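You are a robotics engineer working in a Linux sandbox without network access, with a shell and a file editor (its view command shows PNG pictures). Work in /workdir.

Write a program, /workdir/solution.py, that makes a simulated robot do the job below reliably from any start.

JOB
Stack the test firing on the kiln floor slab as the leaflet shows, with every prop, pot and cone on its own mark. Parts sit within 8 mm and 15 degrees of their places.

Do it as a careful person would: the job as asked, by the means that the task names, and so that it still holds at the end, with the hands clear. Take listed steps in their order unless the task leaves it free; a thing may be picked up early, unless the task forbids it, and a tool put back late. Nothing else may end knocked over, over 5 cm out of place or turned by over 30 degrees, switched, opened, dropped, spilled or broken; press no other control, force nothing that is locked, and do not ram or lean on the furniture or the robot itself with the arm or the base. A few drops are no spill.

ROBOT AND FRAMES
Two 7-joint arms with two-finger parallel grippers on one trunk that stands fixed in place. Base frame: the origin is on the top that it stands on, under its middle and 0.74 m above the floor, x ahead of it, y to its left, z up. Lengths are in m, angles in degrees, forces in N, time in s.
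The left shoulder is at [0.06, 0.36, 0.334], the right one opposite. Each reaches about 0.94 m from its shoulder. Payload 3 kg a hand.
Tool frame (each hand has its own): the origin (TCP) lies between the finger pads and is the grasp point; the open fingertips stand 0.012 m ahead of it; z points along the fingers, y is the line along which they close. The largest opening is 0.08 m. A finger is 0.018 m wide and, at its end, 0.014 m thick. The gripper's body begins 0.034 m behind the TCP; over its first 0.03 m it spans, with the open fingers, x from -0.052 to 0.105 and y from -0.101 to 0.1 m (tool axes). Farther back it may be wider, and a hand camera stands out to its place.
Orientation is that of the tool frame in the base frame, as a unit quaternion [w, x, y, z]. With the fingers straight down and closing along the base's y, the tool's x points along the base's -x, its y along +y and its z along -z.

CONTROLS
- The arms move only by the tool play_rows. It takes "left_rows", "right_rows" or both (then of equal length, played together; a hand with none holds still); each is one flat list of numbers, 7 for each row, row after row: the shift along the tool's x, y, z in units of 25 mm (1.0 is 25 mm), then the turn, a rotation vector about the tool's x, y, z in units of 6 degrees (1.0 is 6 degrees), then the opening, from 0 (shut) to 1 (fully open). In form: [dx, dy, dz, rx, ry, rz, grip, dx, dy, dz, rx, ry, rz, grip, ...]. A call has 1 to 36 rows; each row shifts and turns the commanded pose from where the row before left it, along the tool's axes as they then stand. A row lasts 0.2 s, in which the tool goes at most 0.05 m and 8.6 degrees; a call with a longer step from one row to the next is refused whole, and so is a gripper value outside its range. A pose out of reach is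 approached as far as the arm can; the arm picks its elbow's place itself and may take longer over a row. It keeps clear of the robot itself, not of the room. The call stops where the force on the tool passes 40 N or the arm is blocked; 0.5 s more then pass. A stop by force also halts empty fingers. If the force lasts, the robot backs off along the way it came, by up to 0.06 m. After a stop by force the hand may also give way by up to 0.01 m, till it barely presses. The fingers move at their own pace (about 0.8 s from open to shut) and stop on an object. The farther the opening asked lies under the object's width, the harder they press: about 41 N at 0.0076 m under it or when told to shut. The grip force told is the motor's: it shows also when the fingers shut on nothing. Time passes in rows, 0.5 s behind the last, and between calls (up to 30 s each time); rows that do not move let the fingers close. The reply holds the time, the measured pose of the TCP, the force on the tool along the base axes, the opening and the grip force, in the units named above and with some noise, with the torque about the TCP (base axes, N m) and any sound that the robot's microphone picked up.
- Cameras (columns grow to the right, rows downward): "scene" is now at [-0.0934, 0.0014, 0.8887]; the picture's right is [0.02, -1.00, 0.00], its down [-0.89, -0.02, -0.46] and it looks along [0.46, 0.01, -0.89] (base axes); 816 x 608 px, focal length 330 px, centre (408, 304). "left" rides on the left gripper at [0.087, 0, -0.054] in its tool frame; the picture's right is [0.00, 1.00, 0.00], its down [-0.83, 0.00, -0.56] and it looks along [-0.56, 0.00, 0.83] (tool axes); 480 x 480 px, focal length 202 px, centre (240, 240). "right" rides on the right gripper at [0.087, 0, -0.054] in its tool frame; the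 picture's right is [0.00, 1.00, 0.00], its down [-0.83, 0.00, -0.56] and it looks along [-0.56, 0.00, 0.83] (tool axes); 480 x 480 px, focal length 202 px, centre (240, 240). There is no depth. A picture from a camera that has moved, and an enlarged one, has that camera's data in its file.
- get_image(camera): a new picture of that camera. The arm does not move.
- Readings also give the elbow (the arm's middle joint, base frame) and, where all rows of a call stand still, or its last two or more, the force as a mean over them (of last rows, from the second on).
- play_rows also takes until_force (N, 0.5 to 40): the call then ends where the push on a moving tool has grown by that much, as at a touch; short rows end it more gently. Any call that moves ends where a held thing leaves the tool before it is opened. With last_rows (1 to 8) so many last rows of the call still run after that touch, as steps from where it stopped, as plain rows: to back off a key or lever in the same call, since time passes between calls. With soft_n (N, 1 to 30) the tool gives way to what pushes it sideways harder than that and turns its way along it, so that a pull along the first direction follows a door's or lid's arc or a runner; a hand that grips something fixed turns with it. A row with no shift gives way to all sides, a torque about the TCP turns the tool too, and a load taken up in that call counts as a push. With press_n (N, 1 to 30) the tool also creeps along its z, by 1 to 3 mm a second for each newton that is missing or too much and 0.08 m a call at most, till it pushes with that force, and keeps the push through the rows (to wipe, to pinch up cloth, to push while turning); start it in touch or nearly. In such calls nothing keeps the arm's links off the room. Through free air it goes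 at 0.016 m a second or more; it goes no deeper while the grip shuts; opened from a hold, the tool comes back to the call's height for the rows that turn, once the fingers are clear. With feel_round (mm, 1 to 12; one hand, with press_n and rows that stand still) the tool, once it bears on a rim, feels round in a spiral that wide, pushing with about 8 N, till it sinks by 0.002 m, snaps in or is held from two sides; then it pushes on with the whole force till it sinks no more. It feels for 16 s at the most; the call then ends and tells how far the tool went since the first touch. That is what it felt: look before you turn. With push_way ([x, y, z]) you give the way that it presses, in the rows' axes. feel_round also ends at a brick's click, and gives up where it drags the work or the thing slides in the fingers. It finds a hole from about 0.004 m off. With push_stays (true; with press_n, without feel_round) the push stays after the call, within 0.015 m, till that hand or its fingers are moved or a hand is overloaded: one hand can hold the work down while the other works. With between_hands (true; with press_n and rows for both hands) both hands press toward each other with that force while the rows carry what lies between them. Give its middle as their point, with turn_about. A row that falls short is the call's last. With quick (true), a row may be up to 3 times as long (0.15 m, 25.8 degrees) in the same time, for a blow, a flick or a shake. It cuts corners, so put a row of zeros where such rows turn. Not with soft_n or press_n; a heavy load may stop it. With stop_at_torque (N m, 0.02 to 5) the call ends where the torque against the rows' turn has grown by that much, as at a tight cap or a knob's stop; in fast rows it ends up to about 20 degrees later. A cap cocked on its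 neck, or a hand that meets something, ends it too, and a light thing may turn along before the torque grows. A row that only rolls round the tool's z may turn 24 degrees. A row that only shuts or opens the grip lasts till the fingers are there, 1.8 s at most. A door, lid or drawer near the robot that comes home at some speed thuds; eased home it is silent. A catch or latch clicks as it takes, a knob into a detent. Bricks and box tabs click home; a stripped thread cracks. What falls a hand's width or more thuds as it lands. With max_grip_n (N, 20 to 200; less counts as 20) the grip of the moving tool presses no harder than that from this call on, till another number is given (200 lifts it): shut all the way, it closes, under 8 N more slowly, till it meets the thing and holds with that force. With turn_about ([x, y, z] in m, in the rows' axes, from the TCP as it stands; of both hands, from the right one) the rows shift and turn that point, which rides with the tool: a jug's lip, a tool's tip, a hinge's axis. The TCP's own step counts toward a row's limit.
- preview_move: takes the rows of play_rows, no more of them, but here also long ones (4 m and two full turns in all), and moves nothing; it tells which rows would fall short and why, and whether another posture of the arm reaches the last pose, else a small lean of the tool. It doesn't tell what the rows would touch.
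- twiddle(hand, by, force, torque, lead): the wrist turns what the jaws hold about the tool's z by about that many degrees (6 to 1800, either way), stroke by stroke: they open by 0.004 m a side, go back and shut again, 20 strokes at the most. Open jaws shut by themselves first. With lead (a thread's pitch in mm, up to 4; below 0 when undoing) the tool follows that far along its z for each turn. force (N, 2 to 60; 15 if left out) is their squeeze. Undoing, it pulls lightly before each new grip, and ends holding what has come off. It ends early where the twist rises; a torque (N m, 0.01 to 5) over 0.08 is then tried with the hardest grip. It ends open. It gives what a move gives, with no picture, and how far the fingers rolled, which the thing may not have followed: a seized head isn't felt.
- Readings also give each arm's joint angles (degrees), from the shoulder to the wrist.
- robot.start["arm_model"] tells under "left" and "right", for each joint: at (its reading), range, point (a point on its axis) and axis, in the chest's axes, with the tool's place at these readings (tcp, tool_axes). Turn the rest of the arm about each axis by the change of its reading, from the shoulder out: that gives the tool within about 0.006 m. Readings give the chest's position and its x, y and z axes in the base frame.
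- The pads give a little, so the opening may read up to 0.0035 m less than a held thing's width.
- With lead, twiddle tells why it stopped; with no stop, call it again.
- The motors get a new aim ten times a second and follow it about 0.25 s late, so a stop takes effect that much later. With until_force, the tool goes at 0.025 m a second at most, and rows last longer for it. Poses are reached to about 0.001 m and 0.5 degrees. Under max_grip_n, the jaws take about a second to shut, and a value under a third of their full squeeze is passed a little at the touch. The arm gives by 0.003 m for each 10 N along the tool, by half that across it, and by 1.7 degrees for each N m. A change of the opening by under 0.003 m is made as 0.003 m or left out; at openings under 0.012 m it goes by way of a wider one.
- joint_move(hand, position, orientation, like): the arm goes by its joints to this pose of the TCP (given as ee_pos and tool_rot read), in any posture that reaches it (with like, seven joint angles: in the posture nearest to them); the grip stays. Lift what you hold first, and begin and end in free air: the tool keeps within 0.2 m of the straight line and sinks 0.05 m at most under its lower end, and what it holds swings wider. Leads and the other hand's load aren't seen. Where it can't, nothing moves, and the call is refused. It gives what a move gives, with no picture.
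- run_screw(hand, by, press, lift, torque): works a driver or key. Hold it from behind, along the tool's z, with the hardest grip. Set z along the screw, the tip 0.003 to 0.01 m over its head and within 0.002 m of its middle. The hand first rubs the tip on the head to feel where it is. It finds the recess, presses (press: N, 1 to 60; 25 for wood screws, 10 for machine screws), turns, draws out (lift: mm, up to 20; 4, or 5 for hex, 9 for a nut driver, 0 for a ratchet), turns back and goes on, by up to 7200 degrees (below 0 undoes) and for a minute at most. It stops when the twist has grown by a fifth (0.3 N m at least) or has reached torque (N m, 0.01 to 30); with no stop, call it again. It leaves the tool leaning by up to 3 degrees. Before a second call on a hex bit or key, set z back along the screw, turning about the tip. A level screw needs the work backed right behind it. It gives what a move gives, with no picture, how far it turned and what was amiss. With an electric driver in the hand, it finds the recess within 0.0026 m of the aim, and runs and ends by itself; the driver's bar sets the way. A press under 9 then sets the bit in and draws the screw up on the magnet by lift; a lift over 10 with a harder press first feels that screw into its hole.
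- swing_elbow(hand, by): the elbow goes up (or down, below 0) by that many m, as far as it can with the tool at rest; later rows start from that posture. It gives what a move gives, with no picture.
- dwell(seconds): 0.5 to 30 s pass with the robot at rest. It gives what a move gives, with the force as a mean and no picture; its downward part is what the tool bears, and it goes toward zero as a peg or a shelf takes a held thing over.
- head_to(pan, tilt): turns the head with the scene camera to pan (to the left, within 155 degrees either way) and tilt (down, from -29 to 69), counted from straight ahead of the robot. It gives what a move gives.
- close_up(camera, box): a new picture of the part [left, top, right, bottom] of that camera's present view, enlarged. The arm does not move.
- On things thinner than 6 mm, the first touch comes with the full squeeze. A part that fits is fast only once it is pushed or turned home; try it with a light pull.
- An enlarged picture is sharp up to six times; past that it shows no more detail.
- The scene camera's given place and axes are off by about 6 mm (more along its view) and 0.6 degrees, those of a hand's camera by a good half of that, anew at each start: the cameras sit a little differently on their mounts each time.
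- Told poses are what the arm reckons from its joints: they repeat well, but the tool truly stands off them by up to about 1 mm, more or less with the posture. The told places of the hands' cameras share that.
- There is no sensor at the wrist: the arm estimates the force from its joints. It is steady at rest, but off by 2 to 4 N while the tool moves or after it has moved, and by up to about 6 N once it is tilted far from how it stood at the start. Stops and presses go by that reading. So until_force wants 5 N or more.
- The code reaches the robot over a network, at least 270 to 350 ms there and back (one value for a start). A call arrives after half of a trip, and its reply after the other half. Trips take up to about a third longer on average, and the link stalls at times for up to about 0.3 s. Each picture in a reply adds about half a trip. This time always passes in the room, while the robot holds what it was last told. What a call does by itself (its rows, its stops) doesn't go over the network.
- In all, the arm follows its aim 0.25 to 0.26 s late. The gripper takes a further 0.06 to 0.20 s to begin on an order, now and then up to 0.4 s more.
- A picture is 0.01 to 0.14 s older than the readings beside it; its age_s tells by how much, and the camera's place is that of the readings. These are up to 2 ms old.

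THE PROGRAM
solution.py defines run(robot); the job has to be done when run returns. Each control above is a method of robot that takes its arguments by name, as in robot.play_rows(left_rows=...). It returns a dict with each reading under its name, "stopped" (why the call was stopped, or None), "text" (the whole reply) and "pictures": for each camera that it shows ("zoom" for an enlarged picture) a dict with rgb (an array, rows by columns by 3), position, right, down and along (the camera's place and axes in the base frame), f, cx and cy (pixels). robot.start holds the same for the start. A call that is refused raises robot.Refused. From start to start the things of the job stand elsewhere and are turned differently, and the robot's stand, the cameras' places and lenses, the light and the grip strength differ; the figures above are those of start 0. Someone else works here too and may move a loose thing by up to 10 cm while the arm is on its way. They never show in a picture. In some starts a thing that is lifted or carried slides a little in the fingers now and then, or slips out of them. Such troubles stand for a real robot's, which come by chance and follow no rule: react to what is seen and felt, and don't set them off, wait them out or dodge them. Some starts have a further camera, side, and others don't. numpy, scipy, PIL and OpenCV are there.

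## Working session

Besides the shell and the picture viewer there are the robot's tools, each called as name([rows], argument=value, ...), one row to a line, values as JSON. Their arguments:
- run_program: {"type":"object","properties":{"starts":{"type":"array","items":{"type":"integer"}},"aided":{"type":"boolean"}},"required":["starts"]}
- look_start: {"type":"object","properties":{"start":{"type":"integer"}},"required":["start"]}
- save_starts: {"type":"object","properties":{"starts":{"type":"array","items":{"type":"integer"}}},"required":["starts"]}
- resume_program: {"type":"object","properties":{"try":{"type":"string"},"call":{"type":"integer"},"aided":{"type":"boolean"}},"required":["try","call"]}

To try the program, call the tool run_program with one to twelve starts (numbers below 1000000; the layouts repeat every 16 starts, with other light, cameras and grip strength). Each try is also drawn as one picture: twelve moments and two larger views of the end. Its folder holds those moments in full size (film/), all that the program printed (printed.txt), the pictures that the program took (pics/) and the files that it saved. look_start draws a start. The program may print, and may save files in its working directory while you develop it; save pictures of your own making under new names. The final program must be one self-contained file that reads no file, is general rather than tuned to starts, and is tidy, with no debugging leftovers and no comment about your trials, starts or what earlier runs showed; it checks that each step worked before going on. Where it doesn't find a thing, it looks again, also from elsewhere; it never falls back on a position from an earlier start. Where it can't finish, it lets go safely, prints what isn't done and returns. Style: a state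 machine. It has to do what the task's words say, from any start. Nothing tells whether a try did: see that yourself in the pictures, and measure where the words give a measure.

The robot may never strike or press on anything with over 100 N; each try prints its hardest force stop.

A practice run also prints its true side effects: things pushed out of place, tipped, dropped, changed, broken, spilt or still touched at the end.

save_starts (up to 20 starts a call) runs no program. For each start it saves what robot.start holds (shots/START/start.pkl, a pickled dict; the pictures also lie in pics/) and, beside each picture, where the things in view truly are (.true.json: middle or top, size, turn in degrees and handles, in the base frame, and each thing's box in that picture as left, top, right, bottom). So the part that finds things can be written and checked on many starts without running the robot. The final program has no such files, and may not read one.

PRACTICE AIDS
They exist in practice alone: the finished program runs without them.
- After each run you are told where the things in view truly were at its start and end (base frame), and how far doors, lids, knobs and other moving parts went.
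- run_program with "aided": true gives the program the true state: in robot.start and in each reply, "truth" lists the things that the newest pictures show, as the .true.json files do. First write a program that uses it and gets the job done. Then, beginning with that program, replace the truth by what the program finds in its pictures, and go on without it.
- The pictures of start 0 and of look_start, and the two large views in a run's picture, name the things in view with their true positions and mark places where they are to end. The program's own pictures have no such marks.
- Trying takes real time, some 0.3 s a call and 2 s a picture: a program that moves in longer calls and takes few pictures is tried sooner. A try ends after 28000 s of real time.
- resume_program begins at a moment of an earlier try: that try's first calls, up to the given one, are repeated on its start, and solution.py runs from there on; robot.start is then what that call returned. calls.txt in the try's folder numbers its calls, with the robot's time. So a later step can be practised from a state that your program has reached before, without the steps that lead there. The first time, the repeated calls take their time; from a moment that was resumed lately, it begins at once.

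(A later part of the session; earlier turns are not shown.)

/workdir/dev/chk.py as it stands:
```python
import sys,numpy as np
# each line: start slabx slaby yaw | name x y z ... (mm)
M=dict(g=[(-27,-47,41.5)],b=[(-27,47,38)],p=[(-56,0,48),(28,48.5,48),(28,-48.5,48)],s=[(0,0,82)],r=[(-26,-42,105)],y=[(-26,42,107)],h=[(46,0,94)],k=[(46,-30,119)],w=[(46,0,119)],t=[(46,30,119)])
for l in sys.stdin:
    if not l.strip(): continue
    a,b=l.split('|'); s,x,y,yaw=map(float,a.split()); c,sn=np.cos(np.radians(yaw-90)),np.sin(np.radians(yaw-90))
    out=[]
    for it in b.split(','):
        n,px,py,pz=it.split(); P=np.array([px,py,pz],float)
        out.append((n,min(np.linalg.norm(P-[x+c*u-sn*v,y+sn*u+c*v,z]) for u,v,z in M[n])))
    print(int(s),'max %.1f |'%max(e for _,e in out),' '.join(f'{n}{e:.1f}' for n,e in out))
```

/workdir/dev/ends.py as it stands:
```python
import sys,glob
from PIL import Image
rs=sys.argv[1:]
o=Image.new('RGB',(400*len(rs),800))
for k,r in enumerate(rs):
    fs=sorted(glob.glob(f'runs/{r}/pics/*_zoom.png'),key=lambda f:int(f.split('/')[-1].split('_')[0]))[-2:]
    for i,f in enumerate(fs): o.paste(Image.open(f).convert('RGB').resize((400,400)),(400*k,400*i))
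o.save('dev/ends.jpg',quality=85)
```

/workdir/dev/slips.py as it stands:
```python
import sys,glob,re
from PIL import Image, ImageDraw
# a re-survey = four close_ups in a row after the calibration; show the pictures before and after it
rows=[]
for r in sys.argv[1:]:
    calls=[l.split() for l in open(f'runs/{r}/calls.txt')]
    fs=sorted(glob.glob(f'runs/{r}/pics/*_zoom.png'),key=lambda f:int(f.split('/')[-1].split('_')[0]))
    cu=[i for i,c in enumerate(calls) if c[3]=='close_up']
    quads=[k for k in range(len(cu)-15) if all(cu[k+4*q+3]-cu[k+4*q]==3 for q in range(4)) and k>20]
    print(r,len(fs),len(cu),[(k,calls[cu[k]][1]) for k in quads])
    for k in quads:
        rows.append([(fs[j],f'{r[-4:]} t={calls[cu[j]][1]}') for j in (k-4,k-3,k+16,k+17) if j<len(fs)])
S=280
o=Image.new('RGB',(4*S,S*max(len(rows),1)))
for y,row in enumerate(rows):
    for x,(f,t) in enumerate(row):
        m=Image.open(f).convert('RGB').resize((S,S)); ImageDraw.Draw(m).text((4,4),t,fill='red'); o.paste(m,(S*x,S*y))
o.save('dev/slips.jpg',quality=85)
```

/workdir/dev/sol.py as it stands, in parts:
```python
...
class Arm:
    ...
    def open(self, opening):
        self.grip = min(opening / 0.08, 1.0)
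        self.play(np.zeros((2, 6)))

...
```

View /workdir/dev/slips.jpg

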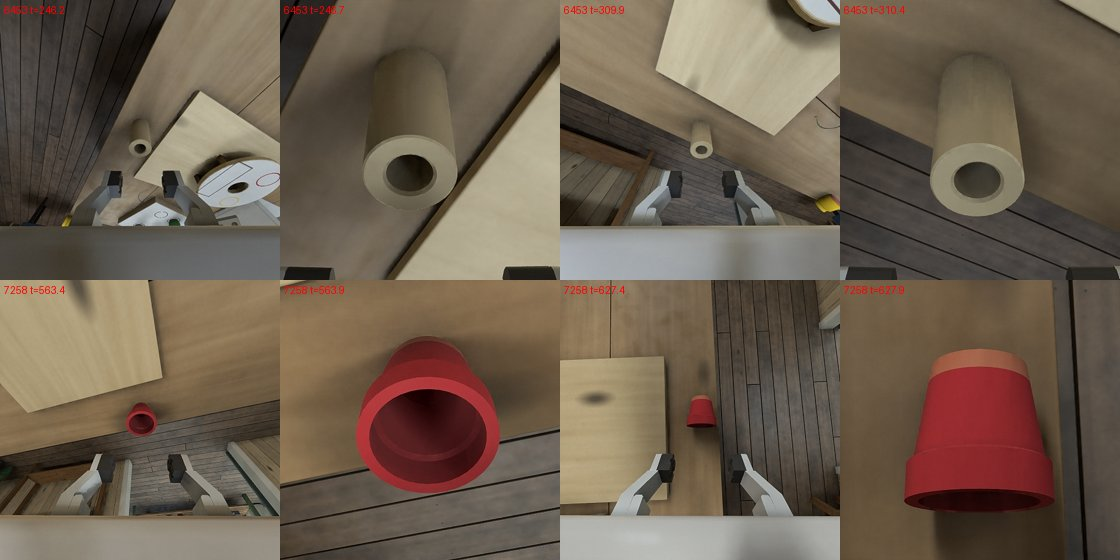

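run_program(starts=[8014,8031,8032,8052,8071,8089,8102])

```text
start 8014: the program ran to its end; ended at 615 s after 380 calls; force stops 0; side effects: none; picture: runs/028_start8014/film.png
truly, at the start (base frame, m): kiln floor slab middle [0.461, -0.002, 0.009], turned 84.0 degrees; kiln prop middle [0.65, 0.025, 0.03], turned 91.0 degrees; kiln prop middle [0.63, 0.079, 0.03], turned 40.0 degrees; kiln prop middle [0.388, -0.4, 0.03], turned -105.0 degrees; round kiln shelf middle [0.458, -0.24, 0.033], turned 90.0 degrees; green bud vase middle [0.666, 0.266, 0.024], turned 31.0 degrees; blue test beaker middle [0.438, 0.253, 0.029], turned 33.0 degrees; red thumb pot middle [0.555, 0.267, 0.028], turned -64.0 degrees; yellow brush jar middle [0.616, 0.334, 0.03], turned -13.0 degrees; cone holder middle [0.479, 0.395, 0.008], turned -32.0 degrees; pink firing cone middle [0.6, 0.24, 0.037], turned 90.0 degrees; white firing cone middle [0.6, 0.295, 0.037], turned 90.0 degrees; teal firing cone middle [0.6, 0.185, 0.037], turned 90.0 degrees; test ware board middle [0.5, 0.24, 0.005], turned 90.0 degrees; kiln furniture board middle [0.5, -0.24, 0.015], turned 90.0 degrees; yellow painting shirt middle [0.261, 0.48, 0.033], its own corners (two of the hem, then the upper outer ends) [[0.345, 0.49, 0.002], [0.275, 0.476, 0.001], [0.216, 0.578, 0.001], [0.321, 0.406, 0.001]], the middle of its top edge [0.174, 0.506, 0.002], 21% lying open
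truly, at the end (base frame, m): kiln floor slab middle [0.461, -0.002, 0.009], turned 84.0 degrees; kiln prop middle [0.494, 0.043, 0.048], turned 137.0 degrees; kiln prop middle [0.406, 0.004, 0.048], turned -2.0 degrees; kiln prop middle [0.483, -0.053, 0.048], turned -76.0 degrees; round kiln shelf middle [0.463, -0.001, 0.082], turned 84.0 degrees; green bud vase middle [0.429, -0.046, 0.042], turned 167.0 degrees; blue test beaker middle [0.44, 0.047, 0.038], turned -87.0 degrees; red thumb pot middle [0.432, -0.039, 0.105], turned -65.0 degrees; yellow brush jar middle [0.441, 0.044, 0.107], turned -13.0 degrees; cone holder middle [0.507, -0.008, 0.094], turned 84.0 degrees; pink firing cone middle [0.504, -0.038, 0.119], turned 47.0 degrees; white firing cone middle [0.507, -0.008, 0.119], turned 102.0 degrees; teal firing cone middle [0.511, 0.022, 0.119], turned -74.0 degrees
Setback: stopped in row 6 (left hand): the held thing left the tool; the commanded pose is now the measured one
The test firing is stacked.

start 8031: the program ran to its end; ended at 533 s after 332 calls; force stops 0; side effects: none; picture: runs/028_start8031/film.png
truly, at the start (base frame, m): kiln floor slab middle [0.47, -0.028, 0.009], turned 96.0 degrees; kiln prop middle [0.685, -0.089, 0.03], turned -18.0 degrees; kiln prop middle [0.609, -0.383, 0.03], turned -92.0 degrees; kiln prop middle [0.663, -0.254, 0.03], turned -159.0 degrees; round kiln shelf middle [0.452, -0.24, 0.033], turned 91.0 degrees; green bud vase middle [0.291, 0.358, 0.024], turned -30.0 degrees; blue test beaker middle [0.672, 0.218, 0.02], turned 15.0 degrees; red thumb pot middle [0.407, 0.302, 0.028], turned 128.0 degrees; yellow brush jar middle [0.645, 0.075, 0.021], turned -174.0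 degrees; cone holder middle [0.558, 0.181, 0.017], turned -82.0 degrees; pink firing cone middle [0.6, 0.24, 0.037], turned 90.0 degrees; white firing cone middle [0.6, 0.295, 0.037], turned 90.0 degrees; teal firing cone middle [0.6, 0.185, 0.037], turned 90.0 degrees; kiln furniture board middle [0.494, -0.239, 0.015], turned 91.0 degrees; test ware board middle [0.5, 0.24, 0.005], turned 90.0 degrees; yellow painting shirt middle [0.261, 0.48, 0.033], its own corners (two of the hem, then the upper outer ends) [[0.345, 0.49, 0.002], [0.275, 0.476, 0.001], [0.216, 0.578, 0.001], [0.321, 0.406, 0.001]], the middle of its top edge [0.174, 0.506, 0.002], 21% lying open
truly, at the end (base frame, m): kiln floor slab middle [0.47, -0.028, 0.009], turned 96.0 degrees; kiln prop middle [0.415, -0.033, 0.048], turned -78.0 degrees; kiln prop middle [0.501, -0.073, 0.048], turned -77.0 degrees; kiln prop middle [0.494, 0.024, 0.048], turned -158.0 degrees; round kiln shelf middle [0.472, -0.027, 0.082], turned 96.0 degrees; green bud vase middle [0.449, -0.077, 0.042], turned -25.0 degrees; blue test beaker middle [0.439, 0.016, 0.038], turned 76.0 degrees; red thumb pot middle [0.451, -0.071, 0.105], turned 107.0 degrees; yellow brush jar middle [0.442, 0.012, 0.107], turned -159.0 degrees; cone holder middle [0.519, -0.022, 0.094], turned 95.0 degrees; pink firing cone middle [0.522, -0.052, 0.119], turned 60.0 degrees; white firing cone middle [0.518, -0.022, 0.119], turned -30.0 degrees; teal firing cone middle [0.516, 0.007, 0.119], turned 129.0 degrees
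The test firing is stacked.

start 8032: the program ran to its end; ended at 561 s after 338 calls; force stops 0; side effects: none; picture: runs/028_start8032/film.png
truly, at the start (base frame, m): kiln floor slab middle [0.362, 0.088, 0.009], turned 47.0 degrees; kiln prop middle [0.419, -0.195, 0.03], turned -84.0 degrees; kiln prop middle [0.343, -0.194, 0.039], turned -57.0 degrees; kiln prop middle [0.486, -0.135, 0.03], turned 128.0 degrees; round kiln shelf middle [0.186, -0.1, 0.033], turned 42.0 degrees; green bud vase middle [0.718, 0.126, 0.024], turned -117.0 degrees; blue test beaker middle [0.477, -0.044, 0.02], turned -62.0 degrees; red thumb pot middle [0.665, 0.331, 0.019], turned -37.0 degrees; yellow brush jar middle [0.57, -0.024, 0.021], turned -94.0 degrees; cone holder middle [0.534, 0.337, 0.017], turned 126.0 degrees; pink firing cone middle [0.616, 0.13, 0.037], turned 46.0 degrees; white firing cone middle [0.654, 0.169, 0.037], turned 46.0 degrees; teal firing cone middle [0.578, 0.09, 0.037], turned 46.0 degrees; test ware board middle [0.543, 0.199, 0.005], turned 46.0 degrees; firing leaflet middle [0.196, 0.225, 0.133], turned 45.0 degrees; yellow painting shirt middle [0.559, 0.544, 0.033], its own corners (two of the hem, then the upper outer ends) [[0.625, 0.491, 0.002], [0.566, 0.531, 0.001], [0.597, 0.645, 0.001], [0.549, 0.449, 0.001]], the middle of its top edge [0.516, 0.624, 0.002], 21% lying open
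truly, at the end (base frame, m): kiln floor slab middle [0.362, 0.088, 0.009], turned 47.0 degrees; kiln prop middle [0.35, 0.034, 0.048], turned -162.0 degrees; kiln prop middle [0.321, 0.126, 0.048], turned 67.0 degrees; round kiln shelf middle [0.362, 0.089, 0.082], turned 48.0 degrees; green bud vase middle [0.31, 0.071, 0.042], turned -163.0 degrees; blue test beaker middle [0.374, 0.141, 0.038], turned -63.0 degrees; red thumb pot middle [0.314, 0.075, 0.105], turned -7.0 degrees; yellow brush jar middle [0.37, 0.138, 0.107], turned -172.0 degrees; cone holder middle [0.394, 0.058, 0.094], turned 48.0 degrees; pink firing cone middle [0.374, 0.036, 0.119], turned 31.0 degrees; white firing cone middle [0.394, 0.058, 0.119], turned 31.0 degrees; teal firing cone middle [0.415, 0.08, 0.119], turned -149.0 degrees; yellow painting shirt middle [0.559, 0.544, 0.033], its own corners (two of the hem, then the upper outer ends) [[0.625, 0.491, 0.002], [0.566, 0.531, 0.001], [0.597, 0.645, 0.001], [0.549, 0.449, 0.001]], the middle of its top edge [0.516, 0.624, 0.002], 21% lying open
The test firing is stacked.

start 8052: the program ran to its end; ended at 968 s after 544 calls; force stops 0; side effects: none; picture: runs/028_start8052/film.png
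truly, at the start (base frame, m): kiln floor slab middle [0.455, -0.014, 0.009], turned 82.0 degrees; kiln prop middle [0.678, -0.223, 0.03], turned -99.0 degrees; kiln prop middle [0.632, -0.12, 0.03], turned -37.0 degrees; kiln prop middle [0.689, -0.16, 0.03], turned 85.0 degrees; round kiln shelf middle [0.466, -0.252, 0.033], turned 90.0 degrees; green bud vase middle [0.586, 0.402, 0.016], turned 7.0 degrees; blue test beaker middle [0.645, -0.061, 0.02], turned -74.0 degrees; red thumb pot middle [0.344, 0.303, 0.016], turned 84.0 degrees; yellow brush jar middle [0.443, 0.233, 0.03], turned -72.0 degrees; cone holder middle [0.616, 0.06, 0.008], turned -150.0 degrees; pink firing cone middle [0.625, 0.251, 0.037], turned 94.0 degrees; white firing cone middle [0.621, 0.306, 0.037], turned 94.0 degrees; teal firing cone middle [0.629, 0.196, 0.037], turned 94.0 degrees; test ware board middle [0.526, 0.244, 0.005], turned 94.0 degrees; kiln furniture board middle [0.508, -0.252, 0.015], turned 90.0 degrees
truly, at the end (base frame, m): kiln floor slab middle [0.455, -0.014, 0.009], turned 82.0 degrees; kiln prop middle [0.476, -0.067, 0.048], turned -69.0 degrees; kiln prop middle [0.4, -0.008, 0.048], turned -156.0 degrees; kiln prop middle [0.489, 0.029, 0.048], turned 85.0 degrees; round kiln shelf middle [0.455, -0.014, 0.082], turned 81.0 degrees; green bud vase middle [0.421, -0.056, 0.042], turned -141.0 degrees; blue test beaker middle [0.436, 0.036, 0.038], turned -180.0 degrees; red thumb pot middle [0.423, -0.053, 0.105], turned 84.0 degrees; yellow brush jar middle [0.435, 0.032, 0.107], turned 170.0 degrees; cone holder middle [0.501, -0.02, 0.094], turned 81.0 degrees; pink firing cone middle [0.496, -0.049, 0.119], turned 64.0 degrees; white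 firing cone middle [0.501, -0.02, 0.119], turned 124.0 degrees; teal firing cone middle [0.505, 0.01, 0.119], turned -41.0 degrees
Setback: the green vase is not seen in the hand
The test firing is stacked.

start 8071: the program ran to its end; ended at 714 s after 405 calls; force stops 0; side effects: none; picture: runs/028_start8071/film.png
truly, at the start (base frame, m): kiln floor slab middle [0.45, 0.008, 0.009], turned 96.0 degrees; kiln prop middle [0.564, -0.216, 0.039], turned -71.0 degrees; kiln prop middle [0.613, -0.415, 0.03], turned -36.0 degrees; kiln prop middle [0.671, -0.272, 0.03], turned -55.0 degrees; round kiln shelf middle [0.45, -0.23, 0.033], turned 92.0 degrees; green bud vase middle [0.675, 0.286, 0.024], turned 95.0 degrees; blue test beaker middle [0.413, 0.405, 0.02], turned -132.0 degrees; red thumb pot middle [0.671, 0.178, 0.016], turned -92.0 degrees; yellow brush jar middle [0.308, 0.302, 0.015], turned -75.0 degrees; cone holder middle [0.454, 0.281, 0.017], turned -152.0 degrees; pink firing cone middle [0.59, 0.243, 0.037], turned 90.0 degrees; white firing cone middle [0.59, 0.298, 0.037], turned 90.0 degrees; teal firing cone middle [0.59, 0.188, 0.037], turned 90.0 degrees; test ware board middle [0.49, 0.243, 0.005], turned 90.0 degrees; kiln furniture board middle [0.492, -0.228, 0.015], turned 92.0 degrees; yellow painting shirt middle [0.261, 0.48, 0.033], its own corners (two of the hem, then the upper outer ends) [[0.345, 0.49, 0.002], [0.275, 0.476, 0.001], [0.216, 0.578, 0.001], [0.321, 0.406, 0.001]], the middle of its top edge [0.174, 0.506, 0.002], 21% lying open
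truly, at the end (base frame, m): kiln floor slab middle [0.45, 0.008, 0.009], turned 96.0 degrees; kiln prop middle [0.394, 0.003, 0.048], turned 154.0 degrees; kiln prop middle [0.483, -0.038, 0.048], turned 39.0 degrees; kiln prop middle [0.473, 0.059, 0.048], turned -57.0 degrees; round kiln shelf middle [0.451, 0.009, 0.082], turned 96.0 degrees; green bud vase middle [0.428, -0.041, 0.042], turned 168.0 degrees; blue test beaker middle [0.418, 0.052, 0.038], turned -138.0 degrees; red thumb pot middle [0.429, -0.035, 0.105], turned 176.0 degrees; yellow brush jar middle [0.421, 0.049, 0.107], turned -174.0 degrees; cone holder middle [0.495, 0.013, 0.094], turned 97.0 degrees; pink firing cone middle [0.499, -0.017, 0.119], turned 91.0 degrees; white firing cone middle [0.495, 0.013, 0.119], turned 45.0 degrees; teal firing cone middle [0.492, 0.043, 0.119], turned 166.0 degrees
The test firing is stacked.

start 8089: the program ran to its end; ended at 662 s after 396 calls; force stops 0; side effects: none; picture: runs/028_start8089/film.png
truly, at the start (base frame, m): kiln floor slab middle [0.455, 0.025, 0.009], turned 98.0 degrees; kiln prop middle [0.595, -0.381, 0.03], turned -49.0 degrees; kiln prop middle [0.669, -0.413, 0.03], turned 22.0 degrees; kiln prop middle [0.612, -0.229, 0.039], turned -83.0 degrees; round kiln shelf middle [0.458, -0.24, 0.033], turned 90.0 degrees; green bud vase middle [0.591, 0.401, 0.016], turned 2.0 degrees; blue test beaker middle [0.463, 0.257, 0.029], turned -149.0 degrees; red thumb pot middle [0.609, -0.008, 0.019], turned 125.0 degrees; yellow brush jar middle [0.699, 0.193, 0.015], turned 82.0 degrees; cone holder middle [0.661, 0.304, 0.014], turned 104.0 degrees; pink firing cone middle [0.616, 0.249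, 0.037], turned 91.0 degrees; white firing cone middle [0.615, 0.304, 0.037], turned 91.0 degrees; teal firing cone middle [0.616, 0.194, 0.037], turned 91.0 degrees; kiln furniture board middle [0.5, -0.24, 0.015], turned 90.0 degrees; test ware board middle [0.516, 0.248, 0.005], turned 91.0 degrees; firing leaflet middle [0.229, 0.028, 0.133], turned 88.0 degrees
truly, at the end (base frame, m): kiln floor slab middle [0.455, 0.025, 0.009], turned 98.0 degrees; kiln prop middle [0.489, -0.02, 0.048], turned -8.0 degrees; kiln prop middle [0.4, 0.017, 0.048], turned -8.0 degrees; round kiln shelf middle [0.456, 0.026, 0.082], turned 98.0 degrees; green bud vase middle [0.436, -0.027, 0.042], turned -176.0 degrees; blue test beaker middle [0.422, 0.068, 0.038], turned -104.0 degrees; red thumb pot middle [0.435, -0.02, 0.105], turned 126.0 degrees; yellow brush jar middle [0.425, 0.064, 0.107], turned -45.0 degrees; cone holder middle [0.501, 0.032, 0.094], turned 97.0 degrees; pink firing cone middle [0.505, 0.003, 0.119], turned 60.0 degrees; white firing cone middle [0.501, 0.032, 0.119], turned -29.0 degrees; teal firing cone middle [0.498, 0.062, 0.119], turned 151.0 degrees
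The test firing is stacked.

start 8102: the program ran to its end; ended at 565 s after 349 calls; force stops 0; side effects: none; picture: runs/028_start8102/film.png
truly, at the start (base frame, m): kiln floor slab middle [0.47, -0.027, 0.009], turned 84.0 degrees; kiln prop middle [0.621, -0.372, 0.013], turned -176.0 degrees; kiln prop middle [0.614, -0.44, 0.03], turned -122.0 degrees; kiln prop middle [0.614, -0.09, 0.03], turned 6.0 degrees; round kiln shelf middle [0.452, -0.239, 0.033], turned 91.0 degrees; green bud vase middle [0.382, 0.236, 0.033], turned 13.0 degrees; blue test beaker middle [0.621, 0.003, 0.02], turned 30.0 degrees; red thumb pot middle [0.456, 0.402, 0.019], turned -123.0 degrees; yellow brush jar middle [0.628, 0.063, 0.021], turned -40.0 degrees; cone holder middle [0.552, 0.233, 0.017], turned 92.0 degrees; pink firing cone middle [0.612, 0.236, 0.037], turned 92.0 degrees; white firing cone middle [0.609, 0.291, 0.037], turned 92.0 degrees; teal firing cone middle [0.614, 0.181, 0.037], turned 92.0 degrees; test ware board middle [0.512, 0.232, 0.005], turned 92.0 degrees; kiln furniture board middle [0.494, -0.239, 0.015], turned 91.0 degrees
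truly, at the end (base frame, m): kiln floor slab middle [0.47, -0.027, 0.009], turned 84.0 degrees; kiln prop middle [0.492, -0.078, 0.048], turned 147.0 degrees; kiln prop middle [0.414, -0.021, 0.048], turned 35.0 degrees; round kiln shelf middle [0.47, -0.026, 0.082], turned 84.0 degrees; green bud vase middle [0.438, -0.07, 0.042], turned 118.0 degrees; blue test beaker middle [0.448, 0.023, 0.038], turned -76.0 degrees; red thumb pot middle [0.44, -0.064, 0.105], turned -123.0 degrees; yellow brush jar middle [0.448, 0.018, 0.107], turned -113.0 degrees; cone holder middle [0.515, -0.032, 0.094], turned 85.0 degrees; pink firing cone middle [0.512, -0.062, 0.119], turned 81.0 degrees; white firing cone middle [0.516, -0.032, 0.119], turned 104.0 degrees; teal firing cone middle [0.518, -0.002, 0.119], turned -42.0 degrees
The test firing is stacked.
```

```bash
cd /workdir && python3 dev/chk.py <<EOF
8014 461 -2 84 | p 494 43 48, p 406 4 48, p 483 -53 48, s 463 -1 82, g 429 -46 42, b 440 47 38, r 432 -39 105, y 441 44 107, h 507 -8 94, k 504 -38 119, w 507 -8 119, t 511 22 119
8031 470 -28 96 | p 415 -33 48, p 501 -73 48, p 494 24 48, s 472 -27 82, g 449 -77 42, b 439 16 38, r 451 -71 105, y 442 12 107, h 519 -22 94, k 522 -52 119, w 518 -22 119, t 516 7 119
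8032 362 88 47 | p 350 34 48, p 321 126 48, s 362 89 82, g 310 71 42, b 374 141 38, r 314 75 105, y 370 138 107, h 394 58 94, k 374 36 119, w 394 58 119, t 415 80 119
8052 455 -14 82 | p 476 -67 48, p 400 -8 48, p 489 29 48, s 455 -14 82, g 421 -56 42, b 436 36 38, r 423 -53 105, y 435 32 107, h 501 -20 94, k 496 -49 119, w 501 -20 119, t 505 10 119
8071 450 8 96 | p 394 3 48, p 483 -38 48, p 473 59 48, s 451 9 82, g 428 -41 42, b 418 52 38, r 429 -35 105, y 421 49 107, h 495 13 94, k 499 -17 119, w 495 13 119, t 492 43 119
8089 455 25 98 | p 489 -20 48, p 400 17 48, s 456 26 82, g 436 -27 42, b 422 68 38, r 435 -20 105, y 425 64 107, h 501 32 94, k 505 3 119, w 501 32 119, t 498 62 119
8102 470 -27 84 | p 492 -78 48, p 414 -21 48, s 470 -26 82, g 438 -70 42, b 448 23 38, r 440 -64 105, y 448 18 107, h 515 -32 94, k 512 -62 119, w 516 -32 119, t 518 -2 119
EOF
python3 dev/ends.py 028_start8032 028_start8089 028_start8102; python3 dev/slips.py 028_start8014 028_start8052
python3 - <<EOF
import glob
from PIL import Image, ImageDraw
r='028_start8052'
calls=[l.split() for l in open(f'runs/{r}/calls.txt')]
fs=sorted(glob.glob(f'runs/{r}/pics/*_zoom.png'),key=lambda f:int(f.split('/')[-1].split('_')[0]))
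cu=[i for i,c in enumerate(calls) if c[3]=='close_up']
S=200;o=Image.new('RGB',(6*S,4*S))
for n,j in enumerate(range(28,52)):
    m=Image.open(fs[j]).convert('RGB').resize((S,S)); ImageDraw.Draw(m).text((4,4),f'p{j+1} c{cu[j]+1} t={calls[cu[j]][1]}',fill='red'); o.paste(m,(S*(n%6),S*(n//6)))
o.save('dev/m.jpg',quality=85)
EOF
```

```text
8014 max 2.4 | p0.3 p0.7 p0.8 s2.2 g0.6 b1.1 r2.4 y2.1 h1.2 k1.4 w1.2 t1.5
8031 max 3.5 | p1.1 p1.9 p1.5 s2.2 g1.2 b0.8 r2.9 y2.4 h3.5 k3.3 w2.5 t3.4
8032 max 2.2 | p0.8 p0.2 s1.0 g1.2 b0.4 r0.3 y2.2 h2.1 k1.8 w2.1 t1.8
8052 max 1.9 | p1.1 p1.9 p1.2 s0.0 g1.2 b1.2 r1.1 y0.8 h0.6 k1.2 w0.6 t0.7
8071 max 2.3 | p0.9 p0.7 p0.3 s1.4 g0.8 b0.2 r1.6 y2.3 h0.8 k0.1 w0.8 t0.7
8089 max 2.1 | p1.0 p0.5 s1.4 g2.1 b0.4 r0.2 y1.9 h0.7 k1.3 w0.7 t1.9
8102 max 2.1 | p0.8 p0.3 s1.0 g1.1 b0.4 r2.1 y0.7 h0.8 k0.7 w0.3 t0.9
028_start8014 151 151 [(47, '217.3')]
028_start8052 208 208 []
```

View /workdir/dev/ends.jpg

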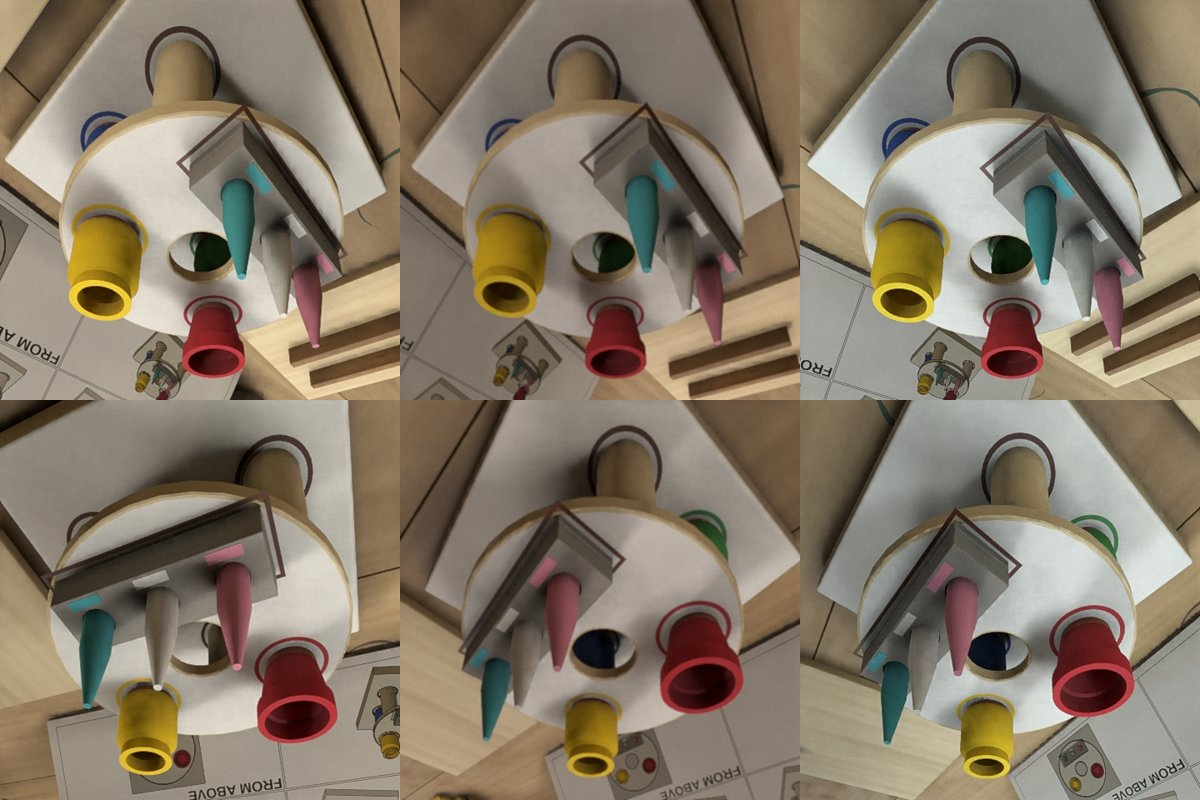

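View /workdir/dev/slips.jpg

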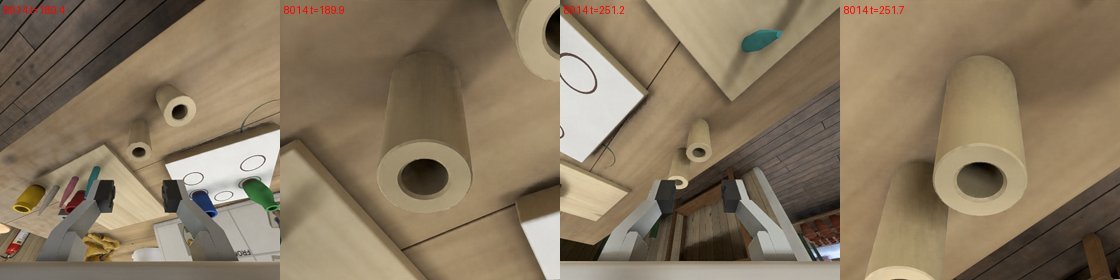

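View /workdir/dev/m.jpg

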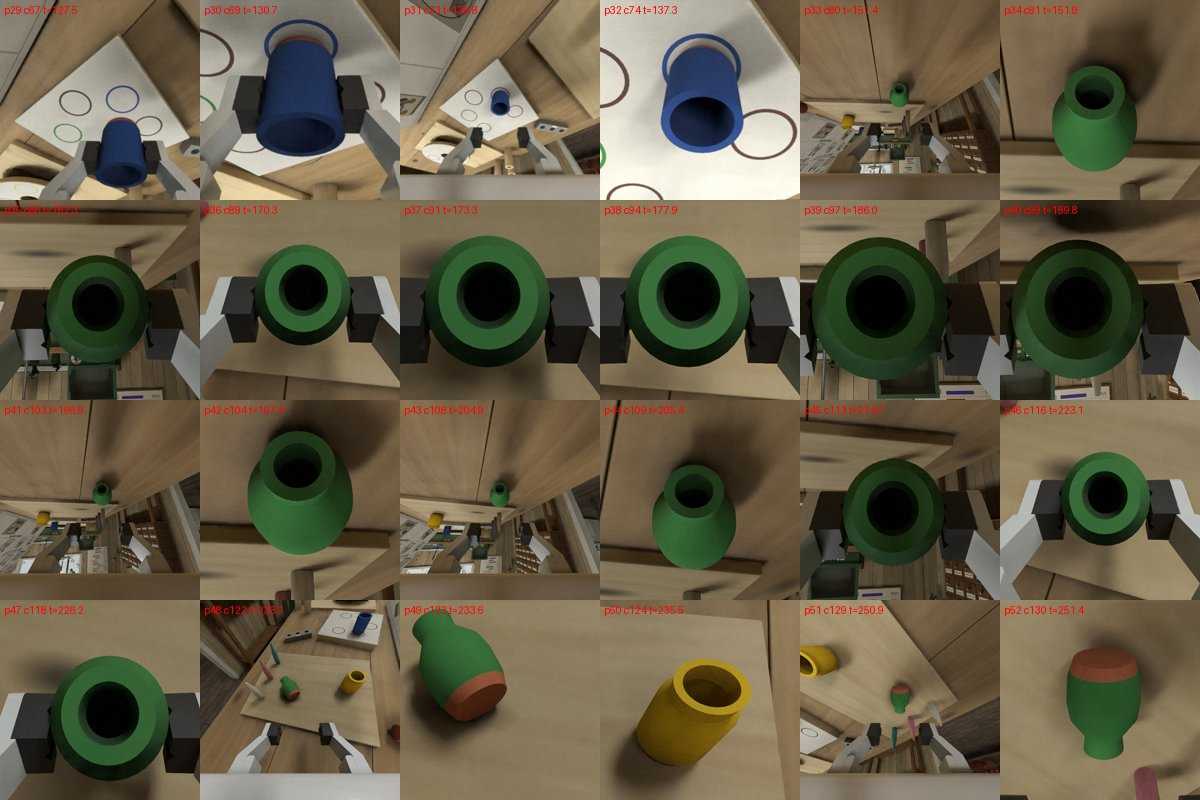

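```bash
cd /workdir && cat dev/lib.py | head -120; cat runs/028_start8052/pics/$(ls runs/028_start8052/pics | grep zoom.json | sed -n 46p); python3 - <<EOF
import glob
from PIL import Image, ImageDraw
r='028_start8052'
calls=[l.split() for l in open(f'runs/{r}/calls.txt')]
fs=sorted(glob.glob(f'runs/{r}/pics/*_zoom.png'),key=lambda f:int(f.split('/')[-1].split('_')[0]))
cu=[i for i,c in enumerate(calls) if c[3]=='close_up']
S=170;o=Image.new('RGB',(8*S,5*S))
for n,j in enumerate(range(52,92)):
    m=Image.open(fs[j]).convert('RGB').resize((S,S)); ImageDraw.Draw(m).text((4,4),f'p{j+1} c{cu[j]+1} t={calls[cu[j]][1]}',fill='red'); o.paste(m,(S*(n%8),S*(n//8)))
o.save('dev/m.jpg',quality=85)
EOF
```

```text
import pickle,time,sys,glob,os
from sol import *
import sol
from sol import _fmt as fmt, _DEV as DEV
from PIL import Image
np.set_printoptions(suppress=True,precision=2,linewidth=200)
KEY={'slab':'slab','prop':'prop','shelf':'shelf','green':'green','blue':'blue','red':'red','yellow brush':'yellow','holder':'holder','pink':'pink','white':'white','teal':'teal','board':'board','leaflet':'leaflet'}
def truths(T):
    out=[]
    for t in T:
        for k,v in KEY.items():
            if k in t['name']:
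                if not any(o[0]==v and length(o[1][:3,3]-t['centre'])<0.005 for o in out):
                    out.append((v,pose(t['centre'],turn(Z,t['yaw']-90)),t.get('tilt',0)))
                break
    return out
def draw(view,items,scale=1,blockers=()):
    im=cv2.resize(np.clip(view.picture['rgb'],0,255).astype(np.uint8),None,fx=scale,fy=scale,interpolation=cv2.INTER_CUBIC)
    for shape,T in items:
        rows,P,n=view.trace(shape,T); ok=view.shows(P,blockers)
        for u in (view.project(P[ok])+.5)*scale-.5: cv2.circle(im,(int(u[0]*16),int(u[1]*16)),14,(255,0,255),-1,cv2.LINE_AA,4)
    return im
def sheet(ims,cols,out='dev/m.jpg',size=None):
    if size: ims=[cv2.resize(i,(size,size),interpolation=cv2.INTER_AREA) for i in ims]
    ims=list(ims)+[ims[0]*0]*(-len(ims)%cols)
    Image.fromarray(np.vstack([np.hstack(ims[i:i+cols]) for i in range(0,len(ims),cols)])).save(out,quality=90)
def cal_cam(pics,slabT,verbose=False):
    cam=Camera()
    cam.offset=np.median([(told_pose(p)@inverse(CAMERA_ON_TOOL))[:3,3]-t for p,t in pics],axis=0)
    T=calibrate([View(p,cam,0.08) for p,t in pics],slabT); e=0
    if verbose: print(cam.mount[:3,3]*1000,np.degrees(Rotation.from_matrix(cam.mount[:3,:3]).as_rotvec()),(T-slabT)[:3,3]*1000,e*1000,cam.white)
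    return cam

def survey(s,cal=True):
    D=pickle.load(open(f'runs/007_start{s}/data.pkl','rb'))
    TT=truths(D['truth']); slab=[t for t in TT if t[0]=='slab'][0][1]
    cams={h:cal_cam([(p,t[0]) for hh,p,t in D['cal'] if hh==h]+[({**p,'rgb':even(p['rgb'])},t[0]) for hh,p,t in D['survey'] if hh==h and cal!=2],slab) if cal else Camera() for h in ('left','right')}
    V=[]
    for h,p,t in sorted(D['survey'],key=lambda x:-x[2][0][1]):
        r=p['rgb']; V.append(View({**p,'rgb':even(r)},cams[h],0.08))
    return V,TT

def even(r):
    r=r.astype(np.float32)+1; L=np.log(r).mean(2)
    d=[L[:480,479]-L[:480,480],L[480:,479]-L[480:,480],L[479,:480]-L[480,:480],L[479,480:]-L[480,480:]]
    w=np.array([1/(np.percentile(x,80)-np.percentile(x,20)+1e-3) for x in d])**2
    A=np.array([[-1,1,0,0],[0,0,-1,1],[-1,0,1,0],[0,-1,0,1.]])
    g=np.exp(np.linalg.lstsq(A*w[:,None],np.array([np.median(x) for x in d])*w,rcond=1e-9)[0])
    return r*np.kron(g.reshape(2,2),np.ones((480,480)))[...,None].astype(np.float32)
def pack(t):
    return dict(poses=[(x.kind, x.pose) for x in (t.slab, *t.parts, *t.boards)],fixed=[o and (o.solid.corners, o.skin, o.margin) for o in (t.leaflet, t.cloth, None)], home=t.shelf_home)
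def unpack(d):
    W=Table()
    for t,(k,T) in zip([W.slab,*W.parts],d['poses']): t.put(T)
    W.boards=[Thing(k,T) for k,T in d['poses'][13:]]
    W.leaflet,W.cloth,W.battens=[o and Obstacle(Solid(o[0]),o[1],o[2]) for o in d['fixed']]; W.shelf_home=d['home']
    W.battens=[Thing("batten", W.shelf_home @ pose([0, y, -0.014])).obstacle() for y in (-0.03, 0.03) if W.shelf_home is not None]
    return W
def table(s):
    f=f'dev/table{s}.pkl'
    if not os.path.exists(f):
        V,TT=survey(s); W=Table(); W.seek(W.slab,V,WORKSPACE); W.find_leaflet(V); W.find_cloth(V); W.take_stock(V,False)
        pickle.dump(pack(W),open(f,'wb'))
    return unpack(pickle.load(open(f,'rb')))
class Fake:
    def __init__(s,start): s.start=start
def planner(W,readings):
    L=Link(Fake(readings)); arms=[Arm(L,'left'),Arm(L,'right')]; return Planner(W,arms)
def teleport(arm,T):
    R=arm.link.readings; *v,w=Rotation.from_matrix(T[:3,:3]).as_quat()
    R[arm.name+'_ee_pos']=T[:3,3].copy(); R[arm.name+'_tool_rot']=[w,*v]; R[arm.name+'_joint angles']=arm.posture(T)
def crop(v,sh,T,n=60):
    im=draw(v,[(sh,T)],2); u=np.clip(v.project(T[:3,3]),n,v.size-n).astype(int)*2
    return im[u[1]-2*n:u[1]+2*n,u[0]-2*n:u[0]+2*n]

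import json
class Run:
    def __init__(s,d):
        s.d=f'runs/{d}'; s.states=pickle.load(open(s.d+'/states.pkl','rb')); s.log=open(s.d+'/log.txt').read().splitlines()
    def pic(s,n):
        f=sorted(glob.glob(f'{s.d}/pics/*_zoom.png'),key=lambda f:int(f.split('/')[-1][:-9]))[n-1]; p=json.load(open(f[:-3]+'json')); p['rgb']=np.array(Image.open(f).convert('RGB')); return p
    def state(s,call): return [x for x in s.states if x['call']<=call][-1]
    def view(s,n,hand,width):
        c=Camera(); vars(c).update(s.states[-1]['cams'][hand=='right']); return View(s.pic(n),c,width)
    def table(s,call): return unpack(s.state(call))
import re
def parse(l):
    m=re.search(r'<\((\S+) (\S+) (\S+) yaw(\S+) tilt([\d.]+)(?:@(\S+))?\)',l); v=[float(x or 0) for x in m.groups()]
    T=pose(np.array(v[:3])*MM,turn(Z,v[5])@turn(Y,v[4] if m[6] else 0)@turn(Z,v[3]-v[5]))
    e=re.search(r'ERR\[(.*?)\]',l); return T,(e and np.array(e[1].split(),float)*MM)
def events(R,word,kinds=None):
    arm=None
    for l in R.log:
        w=l.split()
        if w[3]=='transfer' and w[4]!='None': arm=w[4][1:]; op=float(w[w.index('open')+1])*MM
        if w[3]=='width': wd=float(w[4])*MM
        if w[3]==word and (kinds is None or w[4] in kinds): yield dict(kind=w[4],arm=arm,call=int(w[1][1:]),p=int(w[2][1:]),open=wd if word in('follow','realign') else op,line=l)
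def collect(pattern,word,kinds):
    S=[]
    for d in sorted(glob.glob(f'runs/{pattern}')):
        R=Run(d[5:])
        for e in events(R,word,kinds):
            T,err=parse(e['line'])
            if err is not None and length(err)<.006: S.append({**e,'run':d[5:],'T':shifted(T,-err),'tilt':float(e['line'].split()[-1]),'view':R.view(e['p'],e['arm'],e['open'])})
    return S
def run_survey(R,first=1):
    V=[]
    for k in range(4):
        p=stitch([R.pic(first+4*k+i) for i in range(4)]); c=Camera(); vars(c).update(R.states[-1]['cams'][p['position'][1]<0]); V.append(View(p,c,.08))
    return V
def spoiler(R,mode,sides=(1,-1)):
    rng=np.random.default_rng(0); pic=R.pic; gain={}
    P=[pic(n) for n in range(1,17)]
    for s in (1,-1):
        T=unpack([x for x in R.states if x['state']=='CHOOSE'][0]).slab.pose; pts=apply(T,grid(spaced(-.07,.07,.01),spaced(-.07,.07,.01),[.009]))
        val=np.concatenate([v.picture['rgb'].reshape(-1,3)[v.index(pts[v.shows(pts)])][:,1] for v in (View(p,Camera(),.08) for p in P if p['position'][1]*s>0)])
        g=dict(bright=325,dark=135,none=1)[mode]/np.median(val)
        gain[s]=g
    def spoil(n,s=None):
        p=pic(n); s=s or ((1 if p['position'][1]>0 else -1) if n<=16 else 1 if n<=19 else -1)
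{"position": [0.533, 0.2894, 0.1751], "right": [-0.9507, -0.3097, -0.0083], "down": [-0.2883, 0.8941, -0.3427], "along": [0.1136, -0.3233, -0.9395], "f": 538.3, "cx": 253.3, "cy": 45.3, "age_s": 0.039}
```

View /workdir/dev/m.jpg

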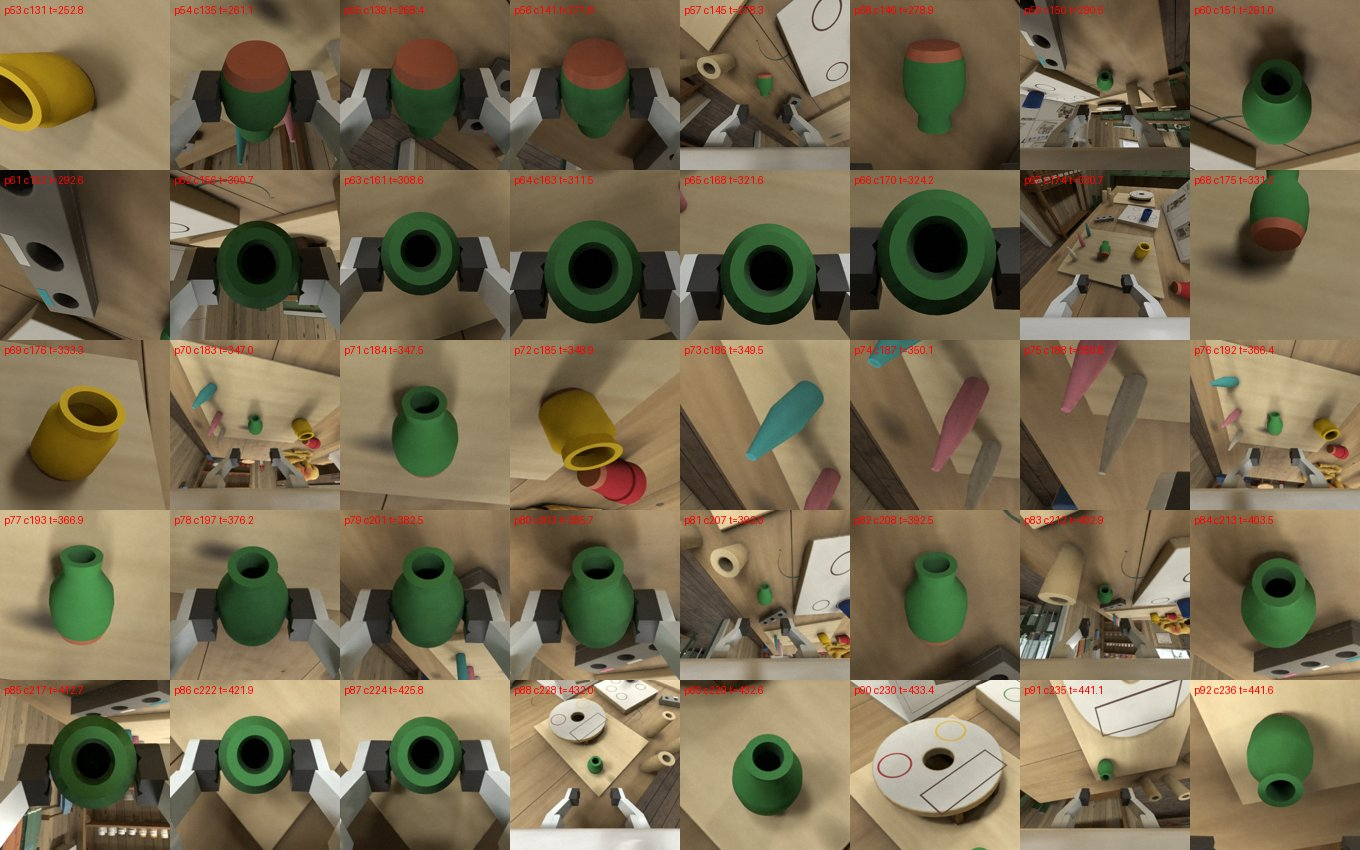

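save_starts(starts=[8052])

```text
shots/8052: start.pkl, pics/000_scene.true.json, pics/000_right.true.json, pics/000_left.true.json
```

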